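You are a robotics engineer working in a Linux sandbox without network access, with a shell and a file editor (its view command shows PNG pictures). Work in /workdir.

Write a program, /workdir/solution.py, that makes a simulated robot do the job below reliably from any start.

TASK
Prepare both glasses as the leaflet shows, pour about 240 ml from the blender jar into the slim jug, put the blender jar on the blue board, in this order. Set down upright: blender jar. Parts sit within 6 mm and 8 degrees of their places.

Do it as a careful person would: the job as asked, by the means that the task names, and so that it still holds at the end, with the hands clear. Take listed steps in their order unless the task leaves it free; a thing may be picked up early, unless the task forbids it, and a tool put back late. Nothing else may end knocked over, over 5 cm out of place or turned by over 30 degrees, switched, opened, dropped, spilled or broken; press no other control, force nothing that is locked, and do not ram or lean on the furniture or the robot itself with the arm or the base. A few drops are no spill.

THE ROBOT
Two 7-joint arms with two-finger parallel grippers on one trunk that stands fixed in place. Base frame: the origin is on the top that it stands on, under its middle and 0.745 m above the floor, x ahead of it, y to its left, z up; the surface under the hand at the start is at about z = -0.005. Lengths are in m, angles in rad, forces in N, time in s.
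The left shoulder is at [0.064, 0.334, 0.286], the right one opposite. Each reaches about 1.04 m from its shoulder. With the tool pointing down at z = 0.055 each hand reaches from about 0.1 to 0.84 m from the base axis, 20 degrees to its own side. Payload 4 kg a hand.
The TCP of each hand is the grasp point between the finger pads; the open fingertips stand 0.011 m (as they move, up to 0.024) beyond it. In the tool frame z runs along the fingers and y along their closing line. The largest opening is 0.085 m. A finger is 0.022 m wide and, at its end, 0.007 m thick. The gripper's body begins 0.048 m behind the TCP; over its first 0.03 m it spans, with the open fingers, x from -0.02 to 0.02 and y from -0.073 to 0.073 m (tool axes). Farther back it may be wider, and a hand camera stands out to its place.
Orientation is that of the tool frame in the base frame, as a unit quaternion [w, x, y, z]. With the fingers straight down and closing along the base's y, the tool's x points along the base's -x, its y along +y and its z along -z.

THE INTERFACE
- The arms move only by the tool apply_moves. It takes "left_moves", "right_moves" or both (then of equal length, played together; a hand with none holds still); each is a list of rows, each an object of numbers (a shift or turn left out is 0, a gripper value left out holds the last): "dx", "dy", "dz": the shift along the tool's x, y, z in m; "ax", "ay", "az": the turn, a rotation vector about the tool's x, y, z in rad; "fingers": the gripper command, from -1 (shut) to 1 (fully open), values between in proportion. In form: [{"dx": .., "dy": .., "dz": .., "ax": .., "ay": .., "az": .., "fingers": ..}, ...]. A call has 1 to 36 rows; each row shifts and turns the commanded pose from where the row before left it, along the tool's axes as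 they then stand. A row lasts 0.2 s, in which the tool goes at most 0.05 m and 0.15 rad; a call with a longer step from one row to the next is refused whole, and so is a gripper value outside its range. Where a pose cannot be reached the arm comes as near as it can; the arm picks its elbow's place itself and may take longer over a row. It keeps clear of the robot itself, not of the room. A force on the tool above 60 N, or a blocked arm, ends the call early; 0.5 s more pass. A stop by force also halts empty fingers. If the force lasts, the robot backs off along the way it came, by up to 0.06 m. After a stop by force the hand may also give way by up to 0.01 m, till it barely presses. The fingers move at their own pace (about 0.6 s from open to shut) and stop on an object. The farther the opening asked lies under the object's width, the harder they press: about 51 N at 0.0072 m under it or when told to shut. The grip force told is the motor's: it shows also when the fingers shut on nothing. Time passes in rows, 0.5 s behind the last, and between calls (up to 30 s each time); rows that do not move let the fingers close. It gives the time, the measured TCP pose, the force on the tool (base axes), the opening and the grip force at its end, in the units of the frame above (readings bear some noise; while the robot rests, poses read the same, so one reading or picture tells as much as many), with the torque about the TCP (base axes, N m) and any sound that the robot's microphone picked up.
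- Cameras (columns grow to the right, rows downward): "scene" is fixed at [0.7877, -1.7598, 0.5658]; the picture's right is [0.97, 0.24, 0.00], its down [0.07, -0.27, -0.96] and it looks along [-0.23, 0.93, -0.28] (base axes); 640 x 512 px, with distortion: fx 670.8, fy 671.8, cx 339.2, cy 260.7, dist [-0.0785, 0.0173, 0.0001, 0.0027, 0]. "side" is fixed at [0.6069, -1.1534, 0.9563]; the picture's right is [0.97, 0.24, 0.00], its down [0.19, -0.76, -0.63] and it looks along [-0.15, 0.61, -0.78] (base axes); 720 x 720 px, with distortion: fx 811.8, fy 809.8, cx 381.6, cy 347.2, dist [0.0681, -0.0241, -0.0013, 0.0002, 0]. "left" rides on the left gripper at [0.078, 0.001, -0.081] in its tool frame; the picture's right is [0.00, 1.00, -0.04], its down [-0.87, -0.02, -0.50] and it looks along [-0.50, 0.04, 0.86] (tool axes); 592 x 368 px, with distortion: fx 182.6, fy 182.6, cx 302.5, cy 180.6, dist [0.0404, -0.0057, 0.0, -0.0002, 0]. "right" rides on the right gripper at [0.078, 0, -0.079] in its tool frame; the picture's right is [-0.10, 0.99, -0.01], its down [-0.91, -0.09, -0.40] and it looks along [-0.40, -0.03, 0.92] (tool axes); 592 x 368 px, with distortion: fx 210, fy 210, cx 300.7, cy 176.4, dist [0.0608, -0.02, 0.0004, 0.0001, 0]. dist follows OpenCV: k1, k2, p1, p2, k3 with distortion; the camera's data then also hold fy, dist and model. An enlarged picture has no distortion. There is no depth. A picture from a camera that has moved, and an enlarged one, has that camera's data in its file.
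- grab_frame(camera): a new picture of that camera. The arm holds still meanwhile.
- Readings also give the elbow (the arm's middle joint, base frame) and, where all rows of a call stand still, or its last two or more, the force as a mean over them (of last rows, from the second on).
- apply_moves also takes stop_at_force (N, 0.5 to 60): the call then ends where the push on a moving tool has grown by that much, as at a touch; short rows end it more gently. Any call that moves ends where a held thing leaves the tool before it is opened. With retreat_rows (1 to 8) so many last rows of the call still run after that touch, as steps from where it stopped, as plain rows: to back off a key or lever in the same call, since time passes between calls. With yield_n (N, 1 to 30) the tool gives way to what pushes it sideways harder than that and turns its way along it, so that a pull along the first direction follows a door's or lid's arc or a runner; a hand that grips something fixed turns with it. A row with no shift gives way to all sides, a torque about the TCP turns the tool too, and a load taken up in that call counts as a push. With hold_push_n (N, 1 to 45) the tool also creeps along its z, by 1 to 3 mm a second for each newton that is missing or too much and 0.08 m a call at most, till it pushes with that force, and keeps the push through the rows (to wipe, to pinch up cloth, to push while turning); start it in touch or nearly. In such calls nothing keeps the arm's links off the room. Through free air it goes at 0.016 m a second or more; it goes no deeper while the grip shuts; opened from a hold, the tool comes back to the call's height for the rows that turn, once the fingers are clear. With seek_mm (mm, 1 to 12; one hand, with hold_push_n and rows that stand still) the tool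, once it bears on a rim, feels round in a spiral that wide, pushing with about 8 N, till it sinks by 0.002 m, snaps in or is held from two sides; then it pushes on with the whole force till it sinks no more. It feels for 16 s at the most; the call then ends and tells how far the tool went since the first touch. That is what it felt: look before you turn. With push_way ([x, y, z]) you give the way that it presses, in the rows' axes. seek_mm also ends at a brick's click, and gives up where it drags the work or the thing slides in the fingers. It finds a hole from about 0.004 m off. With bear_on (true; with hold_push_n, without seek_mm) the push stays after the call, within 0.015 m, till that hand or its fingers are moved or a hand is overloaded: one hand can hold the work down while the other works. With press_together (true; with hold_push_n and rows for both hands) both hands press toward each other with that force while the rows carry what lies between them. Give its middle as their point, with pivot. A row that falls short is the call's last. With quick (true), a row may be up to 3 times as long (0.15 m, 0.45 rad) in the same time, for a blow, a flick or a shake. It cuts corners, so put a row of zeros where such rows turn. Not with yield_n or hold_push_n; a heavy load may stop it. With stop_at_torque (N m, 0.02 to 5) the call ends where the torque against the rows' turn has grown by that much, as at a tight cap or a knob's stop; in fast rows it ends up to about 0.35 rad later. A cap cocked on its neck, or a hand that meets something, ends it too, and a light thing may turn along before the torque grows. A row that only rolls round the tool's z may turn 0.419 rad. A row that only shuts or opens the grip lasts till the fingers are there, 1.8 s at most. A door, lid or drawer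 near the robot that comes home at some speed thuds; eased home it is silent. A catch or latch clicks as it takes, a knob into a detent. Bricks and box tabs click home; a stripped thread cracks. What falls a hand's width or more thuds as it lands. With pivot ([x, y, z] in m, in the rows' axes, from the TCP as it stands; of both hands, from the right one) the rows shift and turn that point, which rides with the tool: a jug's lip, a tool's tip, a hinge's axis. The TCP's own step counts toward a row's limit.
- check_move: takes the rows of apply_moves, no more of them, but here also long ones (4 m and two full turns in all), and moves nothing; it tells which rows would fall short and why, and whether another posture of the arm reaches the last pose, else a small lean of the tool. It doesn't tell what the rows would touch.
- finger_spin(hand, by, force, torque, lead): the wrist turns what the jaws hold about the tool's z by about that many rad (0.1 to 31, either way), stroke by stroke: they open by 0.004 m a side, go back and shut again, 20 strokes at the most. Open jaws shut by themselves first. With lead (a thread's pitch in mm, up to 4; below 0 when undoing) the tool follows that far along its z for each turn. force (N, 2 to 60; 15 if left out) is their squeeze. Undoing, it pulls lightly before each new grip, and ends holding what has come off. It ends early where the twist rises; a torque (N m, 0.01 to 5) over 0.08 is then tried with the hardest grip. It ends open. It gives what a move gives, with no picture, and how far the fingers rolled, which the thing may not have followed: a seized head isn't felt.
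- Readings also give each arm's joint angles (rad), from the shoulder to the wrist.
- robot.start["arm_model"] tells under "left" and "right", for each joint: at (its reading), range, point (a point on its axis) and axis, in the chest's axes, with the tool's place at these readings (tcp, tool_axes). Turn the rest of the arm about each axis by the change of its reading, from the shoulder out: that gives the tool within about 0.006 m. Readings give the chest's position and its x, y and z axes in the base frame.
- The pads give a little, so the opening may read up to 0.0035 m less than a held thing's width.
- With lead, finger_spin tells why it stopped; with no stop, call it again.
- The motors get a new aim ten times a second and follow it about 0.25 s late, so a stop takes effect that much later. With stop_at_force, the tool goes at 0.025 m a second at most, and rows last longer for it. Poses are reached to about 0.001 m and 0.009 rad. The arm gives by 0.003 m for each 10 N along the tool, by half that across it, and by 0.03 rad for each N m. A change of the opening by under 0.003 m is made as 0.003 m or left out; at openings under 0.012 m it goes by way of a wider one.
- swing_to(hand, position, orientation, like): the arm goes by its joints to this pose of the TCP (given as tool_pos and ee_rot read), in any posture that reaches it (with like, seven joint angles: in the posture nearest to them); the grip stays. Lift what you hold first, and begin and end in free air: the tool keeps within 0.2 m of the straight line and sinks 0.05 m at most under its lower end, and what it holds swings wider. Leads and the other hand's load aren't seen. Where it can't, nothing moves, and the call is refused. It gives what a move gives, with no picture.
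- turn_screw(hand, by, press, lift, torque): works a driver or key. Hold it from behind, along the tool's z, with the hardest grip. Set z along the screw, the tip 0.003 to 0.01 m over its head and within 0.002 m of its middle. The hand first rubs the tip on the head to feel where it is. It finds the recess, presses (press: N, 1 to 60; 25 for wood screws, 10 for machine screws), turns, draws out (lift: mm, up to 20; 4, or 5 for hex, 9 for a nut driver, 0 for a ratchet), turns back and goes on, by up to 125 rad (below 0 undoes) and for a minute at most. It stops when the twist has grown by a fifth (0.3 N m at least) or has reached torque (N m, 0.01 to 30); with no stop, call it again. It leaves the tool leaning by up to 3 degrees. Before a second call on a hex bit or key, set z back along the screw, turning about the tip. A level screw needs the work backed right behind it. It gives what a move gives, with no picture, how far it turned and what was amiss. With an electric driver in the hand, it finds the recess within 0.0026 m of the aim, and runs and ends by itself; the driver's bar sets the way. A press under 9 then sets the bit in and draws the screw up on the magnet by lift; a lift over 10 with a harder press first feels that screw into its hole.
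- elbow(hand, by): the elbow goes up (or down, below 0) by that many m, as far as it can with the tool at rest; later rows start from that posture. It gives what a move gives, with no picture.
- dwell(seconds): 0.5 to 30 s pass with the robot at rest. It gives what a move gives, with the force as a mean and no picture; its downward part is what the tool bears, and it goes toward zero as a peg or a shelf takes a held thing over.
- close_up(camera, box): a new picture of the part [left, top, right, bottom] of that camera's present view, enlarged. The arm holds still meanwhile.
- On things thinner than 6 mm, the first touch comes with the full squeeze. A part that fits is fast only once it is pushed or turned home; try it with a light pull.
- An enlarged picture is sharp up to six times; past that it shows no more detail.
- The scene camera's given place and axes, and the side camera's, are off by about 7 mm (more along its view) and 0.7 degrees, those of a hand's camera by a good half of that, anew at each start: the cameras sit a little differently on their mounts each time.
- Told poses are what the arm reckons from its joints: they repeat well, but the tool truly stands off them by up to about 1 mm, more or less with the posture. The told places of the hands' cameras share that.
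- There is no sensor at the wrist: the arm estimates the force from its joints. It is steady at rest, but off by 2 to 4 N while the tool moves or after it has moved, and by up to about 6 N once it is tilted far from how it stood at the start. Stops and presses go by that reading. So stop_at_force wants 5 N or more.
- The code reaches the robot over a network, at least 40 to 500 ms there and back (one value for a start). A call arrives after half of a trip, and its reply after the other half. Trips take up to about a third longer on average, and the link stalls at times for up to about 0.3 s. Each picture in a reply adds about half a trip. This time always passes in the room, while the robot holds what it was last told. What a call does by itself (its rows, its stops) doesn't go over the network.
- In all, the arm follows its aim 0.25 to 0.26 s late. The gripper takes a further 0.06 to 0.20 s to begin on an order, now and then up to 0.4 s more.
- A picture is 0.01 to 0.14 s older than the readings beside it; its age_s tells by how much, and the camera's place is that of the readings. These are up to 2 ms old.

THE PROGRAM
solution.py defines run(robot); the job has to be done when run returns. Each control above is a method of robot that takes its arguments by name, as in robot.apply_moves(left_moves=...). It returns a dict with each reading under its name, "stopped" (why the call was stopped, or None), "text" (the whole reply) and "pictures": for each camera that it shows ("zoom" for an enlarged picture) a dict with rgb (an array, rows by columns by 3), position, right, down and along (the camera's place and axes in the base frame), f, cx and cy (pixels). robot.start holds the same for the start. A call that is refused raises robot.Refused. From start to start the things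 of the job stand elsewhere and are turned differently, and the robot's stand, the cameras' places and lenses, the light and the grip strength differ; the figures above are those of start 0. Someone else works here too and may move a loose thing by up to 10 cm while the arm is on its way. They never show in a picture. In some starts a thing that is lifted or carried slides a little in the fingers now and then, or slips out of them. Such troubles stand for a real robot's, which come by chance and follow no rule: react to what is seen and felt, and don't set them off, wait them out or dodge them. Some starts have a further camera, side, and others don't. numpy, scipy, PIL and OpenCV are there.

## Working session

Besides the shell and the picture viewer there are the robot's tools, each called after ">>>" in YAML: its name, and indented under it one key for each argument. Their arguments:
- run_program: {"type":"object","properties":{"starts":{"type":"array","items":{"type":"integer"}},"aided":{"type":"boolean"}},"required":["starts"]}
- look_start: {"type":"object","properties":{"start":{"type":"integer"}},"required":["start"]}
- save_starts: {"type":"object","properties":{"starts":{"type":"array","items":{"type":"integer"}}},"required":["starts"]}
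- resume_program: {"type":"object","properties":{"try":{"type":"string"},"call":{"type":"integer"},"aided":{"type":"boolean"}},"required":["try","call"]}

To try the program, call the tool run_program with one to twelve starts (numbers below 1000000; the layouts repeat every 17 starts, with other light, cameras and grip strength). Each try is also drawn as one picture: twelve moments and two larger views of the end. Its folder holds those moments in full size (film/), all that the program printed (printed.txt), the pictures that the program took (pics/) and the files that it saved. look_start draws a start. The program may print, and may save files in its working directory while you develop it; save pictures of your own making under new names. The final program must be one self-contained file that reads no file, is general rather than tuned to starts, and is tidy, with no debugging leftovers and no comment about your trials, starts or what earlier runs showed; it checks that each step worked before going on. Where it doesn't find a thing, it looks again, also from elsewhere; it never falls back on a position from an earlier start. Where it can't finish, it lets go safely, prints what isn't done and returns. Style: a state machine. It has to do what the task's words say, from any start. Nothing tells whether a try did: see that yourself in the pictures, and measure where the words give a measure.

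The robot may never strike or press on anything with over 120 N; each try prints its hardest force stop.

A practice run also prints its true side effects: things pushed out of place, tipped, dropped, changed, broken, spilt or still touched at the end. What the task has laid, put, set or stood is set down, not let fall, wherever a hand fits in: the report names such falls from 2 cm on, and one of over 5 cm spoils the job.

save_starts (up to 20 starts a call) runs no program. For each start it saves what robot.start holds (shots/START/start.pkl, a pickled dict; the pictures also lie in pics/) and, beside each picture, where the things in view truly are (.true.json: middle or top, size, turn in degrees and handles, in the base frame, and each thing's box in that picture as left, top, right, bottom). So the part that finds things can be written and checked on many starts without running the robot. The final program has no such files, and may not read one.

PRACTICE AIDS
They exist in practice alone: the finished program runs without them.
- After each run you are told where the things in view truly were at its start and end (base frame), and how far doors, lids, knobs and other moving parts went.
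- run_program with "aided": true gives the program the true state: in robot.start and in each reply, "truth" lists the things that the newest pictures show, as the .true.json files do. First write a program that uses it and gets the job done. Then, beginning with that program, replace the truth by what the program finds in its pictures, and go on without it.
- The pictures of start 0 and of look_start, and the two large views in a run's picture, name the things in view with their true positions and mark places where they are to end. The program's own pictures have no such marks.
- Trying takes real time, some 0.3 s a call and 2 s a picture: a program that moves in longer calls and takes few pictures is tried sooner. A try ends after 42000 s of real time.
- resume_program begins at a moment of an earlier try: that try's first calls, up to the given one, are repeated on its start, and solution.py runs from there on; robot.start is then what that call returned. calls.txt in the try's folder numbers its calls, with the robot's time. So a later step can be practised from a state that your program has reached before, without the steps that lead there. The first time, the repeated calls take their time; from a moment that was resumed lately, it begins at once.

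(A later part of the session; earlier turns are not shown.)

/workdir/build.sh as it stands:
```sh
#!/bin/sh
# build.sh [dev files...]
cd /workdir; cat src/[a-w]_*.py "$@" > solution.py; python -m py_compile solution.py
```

```bash
cd /workdir; cat ends2.py
```

```text
"""lines: name | stand x y z yaw | saucers x y z | glasses x y z | ices x y z yaw | limes x y z yaw   (mm)"""
import sys,numpy as np
for l in sys.stdin:
    if not l.strip(): continue
    name,st,*G=l.split('|'); *s,a=map(float,st.split()); s=np.array(s); z=lambda p:complex(*(p[:2]-s[:2]))*np.exp(-1j*np.radians(a)); o=[]
    for g,(n,r,per,h) in zip(G,(('saucer',0,0,13),('glass',0,0,47.5),('ice',0,360,27),('lime',35,180,82))):
        for p in sorted(np.array(g.split(),float).reshape(2,-1),key=lambda p:z(p).real):
            k=z(p).real>0; ang=(150,30)[int(k)] if r else 0
            d=z(p)-(-62,62)[int(k)]-r*np.exp(1j*np.radians(ang))
            o.append('%s %.1f'%(n,np.hypot(abs(d),p[2]-s[2]-h))+('/%d'%abs((p[3]-a-ang+per/2)%per-per/2) if per else ''))
    print(name,*o)
```

```bash
cd /workdir && ./build.sh && sed -n 1,470p solution.py
```

```text
"""Prepare two glasses as the leaflet shows, pour 240 ml into the slim jug, park the blender jar.

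The right arm does the job and finds everything with its own camera. The work is a state
machine (class Job): each state does one step, checks it and names the state that follows.
Lengths are in m and angles in rad; heights of things are taken from the board's top.
"""
from collections import Counter, namedtuple
from contextlib import suppress
from copy import copy
from itertools import combinations, product

import cv2
import numpy as np
from scipy.ndimage import map_coordinates
from scipy.optimize import least_squares
from scipy.spatial.transform import Rotation

rad = np.radians
UP = np.array([0.0, 0.0, 1.0])
FINGERS_DOWN = np.diag([-1.0, 1.0, -1.0])
Pose = namedtuple("Pose", "p R")
Match = namedtuple("Match", "pose score")
STILL = Pose(np.zeros(3), np.eye(3))


class Trouble(Exception):
    """A step did not go as it should."""


# ---------------------------------------------------------------- geometry

def wrap(angle, period=2 * np.pi):
    return (angle + period / 2) % period - period / 2


def unit(v):
    return v / np.linalg.norm(v, axis=-1, keepdims=True)


def toward(angle):
    """The level unit vector(s) with this bearing."""
    return np.stack([np.cos(angle), np.sin(angle), np.zeros_like(angle, float)], axis=-1)


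def bearing(v):
    return np.arctan2(v[..., 1], v[..., 0])


def apart(a, b):
    """The distance seen from above."""
    return np.linalg.norm((a - b)[..., :2], axis=-1)


def at_height(p, z):
    return np.array([p[0], p[1], z])


def turn(vector):
    return Rotation.from_rotvec(vector).as_matrix()


def turn_vector(R):
    return Rotation.from_matrix(R).as_rotvec()


def yawed(angle):
    c, s = np.cos(angle), np.sin(angle)
    return np.array([[c, -s, 0], [s, c, 0], [0, 0, 1]])


def pitched(angle):
    return turn([0, angle, 0])


def shifted(pose, by):
    return Pose(pose.p + by, pose.R)


def backed(pose, by):
    """The pose drawn back along the fingers."""
    return shifted(pose, -by * pose.R[:, 2])


def chain(a, b):
    return Pose(a.p + a.R @ b.p, a.R @ b.R)


def inverse(a):
    return Pose(-a.R.T @ a.p, a.R.T)


def spun(pose, angle):
    """The pose turned about the vertical through it."""
    return Pose(pose.p, yawed(angle) @ pose.R)


def levelled(pose):
    return Pose(pose.p, yawed(bearing(pose.R[:, 0])))


def placed_at(pose, rows):
    """Rows that begin with x, y, z in the pose's frame, brought into the outer frame."""
    rows = np.asarray(rows, float)
    return np.column_stack([pose.p + rows[:, :3] @ pose.R.T, rows[:, 3:]])


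def lean_and_heading(R):
    """Split a tool orientation into a lean (a level rotation vector) and a turn about the vertical."""
    axis = np.cross(-UP, R[:, 2])
    lean = axis * np.arctan2(np.linalg.norm(axis), -R[2, 2]) / max(np.linalg.norm(axis), 1e-9)
    return lean, bearing(-(turn(-lean) @ R)[:, 0])


# ---------------------------------------------------------------- the arm

WIDEST = 0.085


def fingertip(width):
    """How far the fingertips stand beyond the TCP at this opening."""
    return np.sqrt(0.0575 ** 2 - (width / 2 - 0.0057) ** 2) - 0.033


def hand_balls(width):
    """Balls (x, y, z, radius) in the tool frame that cover the fingers, gripper, camera and wrist."""
    end, half = fingertip(width), width / 2
    balls = [(0, 0, -0.1, 0.04), (0, 0, -0.13, 0.042), (0.085, 0, -0.092, 0.022), (0.055, 0, -0.11, 0.015),
             (-0.045, 0, -0.105, 0.025), (0.055, 0.025, -0.155, 0.028), (0.055, -0.025, -0.155, 0.028)]
    balls += [(0, 0, -z, 0.05) for z in (0.17, 0.22, 0.27, 0.31)]
    for side in (-1, 1):
        balls += [(x, side * (half + 0.0065), end - z, 0.0065) for x in (-0.005, 0.005) for z in (0.005, 0.017, 0.03)]
        balls += [(0, side * (half + 0.016), end - 0.052, 0.018), (0, side * (half / 2 + 0.038), -0.052, 0.018),
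                  (0, side * 0.056, -0.078, 0.019)]
    return np.array(balls)


def tool_pose(reply, hand):
    w, x, y, z = reply[f"{hand}_ee_rot"]
    return Pose(np.array(reply[f"{hand}_tool_pos"]), Rotation.from_quat([x, y, z, w]).as_matrix())


def rows_along(poses):
    steps = [chain(inverse(before), after) for before, after in zip(poses, poses[1:])]
    return [dict(zip(("dx", "dy", "dz", "ax", "ay", "az"), map(float, [*p, *turn_vector(R)]))) for p, R in steps]


class Arm:
    """The right arm: absolute poses on top of the robot's relative rows."""

    def __init__(self, robot):
        self.robot = robot
        model = robot.start["arm_model"]["right"]
        joints = np.array(model["point"])
        self.shoulder = np.array([*joints[0, :2], joints[1, 2]]) + robot.start["chest position"]
        self.upper = np.linalg.norm(joints[3] - joints[1])
        self.fore = np.linalg.norm(joints[5] - joints[3])
        self.hand = np.linalg.norm(model["tcp"] - joints[5])
        self.read(robot.start)
        self.aim = self.pose

    def read(self, reply):
        self.pose, self.left_hand = tool_pose(reply, "right"), tool_pose(reply, "left")
        self.width = reply["right_gripper_width"]
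        self.elbow = np.array(reply["right_elbow"])
        self.joints = reply["right_joint angles"]

    def wrist(self, pose):
        return pose.p - self.hand * pose.R[:, 2] - self.shoulder

    def posture(self, poses):
        """The elbow's bend and the wrist's twist, nod and roll for these poses, with the elbow up."""
        def dot(a, b):
            return np.clip(np.sum(a * b, 1), -1, 1)

        wrist, R = np.array([self.wrist(pose) for pose in poses]), np.array([pose.R for pose in poses])
        span = np.linalg.norm(wrist, axis=1, keepdims=True)
        bend = np.arccos(np.clip((span ** 2 - self.upper ** 2 - self.fore ** 2) / (2 * self.upper * self.fore), -1, 1))
        hinge = unit(np.cross(UP, wrist))
        dip = np.arctan2(self.upper * np.sin(bend), self.fore + self.upper * np.cos(bend))
        forearm = (np.cos(dip) * wrist + np.sin(dip) * np.cross(hinge, wrist)) / span
        knuckle = unit(np.cross(forearm, R[:, :, 2]))
        roll = np.arctan2(dot(knuckle, R[:, :, 0]), -dot(knuckle, R[:, :, 1]))
        return bend, np.arccos(dot(hinge, knuckle)), np.arccos(dot(forearm, R[:, :, 2])), roll

    def roll(self, pose):
        return float(self.posture([pose])[-1][0])

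    def ease(self, poses):
        """How far (in rad, roughly) the joints stay from their ends; below 0: out of reach."""
        bend, twist, nod, roll = self.posture(poses)
        out = min(np.hypot(*self.wrist(pose)[:2]) for pose in poses)
        return min(map(np.min, (bend - 0.3, 2.45 - bend, nod - 0.25, 1.96 - nod, 1.6 - twist, 2.85 - np.abs(roll),
                                5 * (out - 0.17))))

    def home_heading(self, p):
        """The heading at this place that has the last joint in the middle of its range."""
        return bearing(p - self.shoulder) + np.pi

    def way(self, start, goal, step=0.04, swing=0.14):
        """Poses from start to goal, turning the way round that the last joint allows."""
        ends = []
        for pose in (start, goal):
            lean, heading = lean_and_heading(pose.R)
            wound = bearing(self.wrist(pose)) + np.pi + self.roll(pose)
            ends.append((lean, wound + wrap(heading - wound)))
        (lean0, heading0), (lean1, heading1) = ends
        if abs(wrap(heading1 - heading0)) < 0.3 and apart(start.p, goal.p) < 0.08:
            heading1 = heading0 + wrap(heading1 - heading0)
        angle = abs(heading1 - heading0) + np.linalg.norm(lean1 - lean0)
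        count = int(np.ceil(max(np.linalg.norm(goal.p - start.p) / step, angle / swing, 1)))
        return [Pose(start.p + t * (goal.p - start.p),
                     turn(lean0 + t * (lean1 - lean0)) @ yawed(heading0 + t * (heading1 - heading0)) @ FINGERS_DOWN)
                for t in np.arange(1, count + 1) / count]

    def follow(self, poses, width=None, rest=0, **options):
        """One row for each pose. Returns why the robot stopped early, or None."""
        poses = list(poses) + [poses[-1]] * rest
        for first in range(0, len(poses), 36):
            part = [self.aim] + poses[first:first + 36]
            rows = rows_along(part)
            if width is not None:
                rows[0]["fingers"] = float(np.clip(2 * width / WIDEST - 1, -1, 1))
            reply = self.robot.apply_moves(right_moves=rows, **options)
            self.read(reply)
            self.aim = part[-1]
            if reply["stopped"]:
                on_line = "row's line" in reply["stopped"]
                self.aim = self.nearest_on(part) if on_line else self.pose
                return reply["stopped"]
            miss = chain(inverse(self.aim), self.pose)
            if np.linalg.norm(miss.p) > 0.012 or np.linalg.norm(turn_vector(miss.R)) > 0.08:
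                self.aim = self.pose
                with suppress(self.robot.Refused):
                    self.swing(self.pose, like=self.joints)
                return "the arm fell short"
        return None

    def settle(self):
        """Stops blur where the commanded pose is. At rest in free air it lies near the measured one."""
        miss = chain(inverse(self.aim), self.pose)
        self.aim = chain(self.aim, Pose(miss.p / 2, turn(turn_vector(miss.R) / 2)))

    def nearest_on(self, poses):
        """The pose on this path that is nearest to the measured one."""
        found = []
        for a, b in zip(poses, poses[1:]):
            line = b.p - a.p
            t = np.clip((self.pose.p - a.p) @ line / max(line @ line, 1e-12), 0, 1)
            found.append(Pose(a.p + t * line, a.R @ turn(t * turn_vector(a.R.T @ b.R))))
        return min(found, key=lambda pose: np.linalg.norm(pose.p - self.pose.p))

    def move(self, *goals, width=None, rest=0, step=0.04, swing=0.14):
        """Go through free air by way of these poses."""
        poses = [self.aim]
        for goal in goals:
            poses += self.way(poses[-1], goal, step, swing)
        stopped = self.follow(poses[1:], width, rest)
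        if stopped:
            raise Trouble(stopped)

    def feel(self, goal, force, step=0.005):
        """Creep toward the goal till something pushes back. Returns how far short of it that was."""
        stopped = self.follow(self.way(self.aim, goal, step), stop_at_force=force)
        if stopped and "as much as was asked" not in stopped:
            raise Trouble(stopped)
        return np.linalg.norm(goal.p - self.aim.p)

    def jaws(self, width):
        self.follow([self.aim], width)

    def draw_in_left(self):
        """Draw the idle left hand in toward its shoulder."""
        start, shoulder = self.left_hand, self.shoulder * (1, -1, 1)
        way = (apart(shoulder, start.p) - 0.3) * toward(bearing(shoulder - start.p))
        reply = self.robot.apply_moves(left_moves=rows_along([shifted(start, t * way) for t in np.linspace(0, 1, 13)]))
        self.read(reply)
        if reply["stopped"]:
            raise Trouble(reply["stopped"])

    def raise_elbow(self):
        """Long turns let the elbow wander sideways; put it back on top."""
        if abs((self.elbow - self.shoulder) @ unit(np.cross(UP, self.wrist(self.pose)))) > 0.08:
            self.swing(self.aim)
            self.follow([self.aim], rest=2)

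    def swing(self, pose, like=None):
        """Go by the joints to this pose: with the elbow up, or in the posture nearest to these joint angles."""
        x, y, z, w = map(float, Rotation.from_matrix(pose.R).as_quat())
        if like is None:
            like = bearing(self.wrist(pose)), 0.3, 0.0, 1.5, 0.0, 1.3, self.roll(pose)
        reply = self.robot.swing_to(hand="right", position=pose.p.tolist(), orientation=[w, x, y, z],
                                    like=[float(angle) for angle in like])
        self.read(reply)
        self.aim = self.pose if reply["stopped"] else pose

# ---------------------------------------------------------------- pictures

class View:
    """One picture with its camera. `hidden` are balls (x, y, z, radius) in the camera's frame that block it."""

    def __init__(self, picture, mount=STILL, hidden=()):
        self.rgb = np.ascontiguousarray(picture["rgb"], np.uint8)
        axes = np.column_stack([picture[axis] for axis in ("right", "down", "along")])
        self.told = Pose(np.array(picture["position"], float), axes)
        self.pose = chain(self.told, mount)
        self.focal = np.array([picture["f"], picture.get("fy", picture["f"])], float)
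        self.centre = np.array([picture["cx"], picture["cy"]], float)
        self.dist = np.array(picture.get("dist", np.zeros(5)), float)
        rows, columns = self.rgb.shape[:2]
        rays = self.rays(np.dstack(np.meshgrid(np.arange(2, columns, 4), np.arange(2, rows, 4))))
        clear = np.ones(rays.shape[:2], np.float32)
        for ball in hidden:
            distance = np.linalg.norm(ball[:3])
            clear[rays @ ball[:3] > np.sqrt(distance ** 2 - ball[3] ** 2)] = 0
        self.clear = cv2.resize(clear, (columns, rows))

    def rays(self, pixels):
        """Unit sight lines in the camera's frame."""
        flat = (np.reshape(pixels, (-1, 1, 2)) - self.centre) / self.focal
        flat = cv2.undistortPoints(flat, np.eye(3), self.dist)[:, 0]
        return unit(np.column_stack([flat, np.ones(len(flat))])).reshape(*np.shape(pixels)[:-1], 3)

    def project(self, points):
        local = (points - self.pose.p) @ self.pose.R
        depth = np.maximum(local[..., 2], np.hypot(local[..., 0], local[..., 1]) / 2)
        x, y = local[..., 0] / depth, local[..., 1] / depth
        k1, k2, p1, p2 = self.dist[:4]
        r2 = x * x + y * y
        gain = 1 + r2 * (k1 + k2 * r2) + 2 * (p1 * y + p2 * x) + 9 * (r2 > 3)
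        return np.stack([x * gain + p2 * r2, y * gain + p1 * r2], axis=-1) * self.focal + self.centre

    def sample(self, points, blur=0.0):
        """The colours at a grid of points, and whether each is in sight."""
        at = self.project(points).astype(np.float32)
        rgb = self.rgb.astype(np.float32)
        if blur > 0.5:
            rgb = cv2.GaussianBlur(rgb, (0, 0), blur)
        return (cv2.remap(rgb, at, None, cv2.INTER_LINEAR, borderMode=cv2.BORDER_REPLICATE),
                cv2.remap(self.clear, at, None, cv2.INTER_LINEAR))

    def glare(self, points):
        """The share of these points at which the picture is burnt out to white."""
        return np.mean(self.sample(points[None])[0].min(2) > 250)

    def showing(self, tone):
        """The same view in greys, which `tone` makes of its red, green and blue."""
        view = copy(self)
        view.rgb = np.dstack([tone(*cv2.split(cv2.GaussianBlur(self.rgb.astype(np.float32), (0, 0), 0.7)))] * 3)
        return view


def lime_green(r, g, b):
    return 255 * np.clip(((g - b) / (g + 12) - 0.3) / 0.2, 0, 1) * np.clip((g / (r + 1) - 0.85) / 0.15, 0, 1)


def warmth(r, _, b):
    """Sets brown off against blue, in light and shade alike."""
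    return 150 + 25 * np.log((r + 8) / (b + 8))


def negative(r, g, b):
    """Brings out faint edges among the highlights."""
    return 255 - (r + g + b) / 3


def grid(frame, half, step):
    """Points on the frame's xy plane, to `half` either side of its origin; columns run along x."""
    along = np.arange(-round(half / step), round(half / step) + 1) * step
    return frame.p + along[None, :, None] * frame.R[:, 0] + along[:, None, None] * frame.R[:, 1]


def camera_mount(views, board):
    """How the hand camera truly sits against its told place: the fit that makes sight lines to the same spots meet."""
    sift = cv2.SIFT_create(contrastThreshold=0.015, enable_precise_upscale=True)
    step = 0.0015
    plane = grid(board, 0.6, step)
    spots = []
    for view in views:
        rgb, clear = view.sample(plane)
        keys, looks = sift.detectAndCompute(rgb.astype(np.uint8), cv2.erode(np.uint8(clear > 0.99), np.ones((9, 9))))
        if len(keys) > 10:
            places = plane[0, 0] + cv2.KeyPoint_convert(keys) * step @ board.R.T[:2]
            spots.append((view, unit((places - view.pose.p) @ view.pose.R), looks))
    pairs = []
    for (a, rays_a, looks_a), (b, rays_b, looks_b) in combinations(spots, 2):
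        same = [m for m, rival in cv2.BFMatcher().knnMatch(looks_a, looks_b, k=2) if m.distance < 0.8 * rival.distance]
        pairs.append((a.told, b.told, rays_a[[m.queryIdx for m in same]], rays_b[[m.trainIdx for m in same]]))

    def mount(x):
        return Pose(x[:3] * 0.003, turn(x[3:] * 0.006))

    def misses(x):
        found = []
        for a, b, rays_a, rays_b in pairs:
            a, b = chain(a, mount(x)), chain(b, mount(x))
            normal_a, normal_b = np.cross(a.p - b.p, rays_a @ a.R.T), np.cross(a.p - b.p, rays_b @ b.R.T)
            found.append(np.sum(normal_a * (rays_b @ b.R.T), 1) / np.sqrt(np.sum(normal_a ** 2 + normal_b ** 2, 1)))
        return np.concatenate(found) / 0.0015

    x = np.zeros(6)
    for limit in (20, 3):
        good = np.abs(misses(x)) < limit
        x = least_squares(lambda x: np.r_[misses(x)[good], x / 2], x, loss="cauchy").x
    if good.sum() < 40:
        raise Trouble("too little is seen to check the hand camera's mount")
    return mount(x)


def edges(views, frame, half, step):
    """The edges that the views agree on, if they lie in the frame's xy plane.

    Each cell holds a vector at twice the angle of the edge's normal, whatever the contrast or its sign.
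    """
    points = grid(frame, half, step)
    total, sight = np.zeros((*points.shape[:2], 2), np.float32), np.zeros(points.shape[:2], np.float32)
    for view in views:
        rgb, clear = view.sample(points, 0.5 * step * view.focal[0] / np.linalg.norm(frame.p - view.pose.p))
        shade = cv2.GaussianBlur(np.log(rgb + 20), (0, 0), 0.6)
        gx, gy = cv2.Scharr(shade, -1, 1, 0) / 32, cv2.Scharr(shade, -1, 0, 1) / 32
        around = cv2.GaussianBlur((gx * gx + gy * gy).mean(2), (0, 0), 2.0)
        clear = cv2.erode(clear, np.ones((5, 5)))
        total += np.dstack([(gx * gx - gy * gy).mean(2), 2 * (gx * gy).mean(2)]) * (clear / (around + 1e-4))[..., None]
        sight += clear
    return total / np.maximum(sight, max(1, len(views) / 3))[..., None]


def stencil(lines, cells, step):
    """Polylines (complex x + iy) drawn the way `edges` would show them."""
    drawn = np.zeros((2 * cells + 1, 2 * cells + 1), complex)
    for line in lines:
        run = np.r_[0, np.cumsum(np.abs(np.diff(line)))]
        points = np.interp(np.arange(0, run[-1], step / 3), run, line) / step
        spots = np.round(points[1:] + cells * (1 + 1j))
        np.add.at(drawn, (spots.imag.astype(int), spots.real.astype(int)), -np.exp(2j * np.angle(np.diff(points))))
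    return np.dstack([drawn.real, drawn.imag]).astype(np.float32)


def scan(shape, views, guess, reach, step, turns=(0.0,), count=1, gap=0.03):
    """The poses, a gap apart and shifted and turned in the guess's xy plane, where the shape's outlines fit best.

    A shape maps the eye's place (in the thing's frame) to its outlines: {height: polylines}.
    """
    eye = (np.mean([view.pose.p for view in views], 0) - guess.p) @ guess.R
    cells = int(max(np.abs(line).max() for lines in shape(eye).values() for line in lines) / step * 1.15) + 2
    span = round(reach / step)
    fields = {z: edges(views, shifted(guess, z * guess.R[:, 2]), (cells + span) * step, step) for z in shape(eye)}
    scores = []
    for angle in turns:
        drawn = {z: stencil([line * np.exp(1j * angle) for line in lines], cells, step)
                 for z, lines in shape(eye @ yawed(angle)).items()}
        score = sum(cv2.matchTemplate(fields[z], drawn[z], cv2.TM_CCORR) for z in drawn)
        length = sum(np.linalg.norm(lines, axis=2).sum() for lines in drawn.values())
        scores.append(cv2.GaussianBlur(score, (0, 0), 0.6) / length)
    scores, places = np.array(scores), grid(guess, span * step, step)
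    found = []
    for _ in range(count):
        best, row, column = np.unravel_index(scores.argmax(), scores.shape)
        away, askew = np.linalg.norm(places - places[row, column], axis=2), wrap(np.array(turns) - turns[best])
        crest = np.maximum(scores[:, away < 4 * step] - 0.85 * scores.max(), 1e-12) * (np.abs(askew) < 0.3)[:, None]
        place = np.average(places[away < 4 * step], 0, crest.sum(0))
        angle = turns[best] + np.average(askew, 0, crest.sum(1))
        found.append(Match(Pose(place, guess.R @ yawed(angle)), scores.max()))
        scores[:, away < gap] = 0
    return found


# ---------------------------------------------------------------- the things

ROUND = np.exp(1j * np.linspace(0, 2 * np.pi, 73))
BOARD_HALF, BOARD_TOP = (0.35, 0.185), 0.007
```

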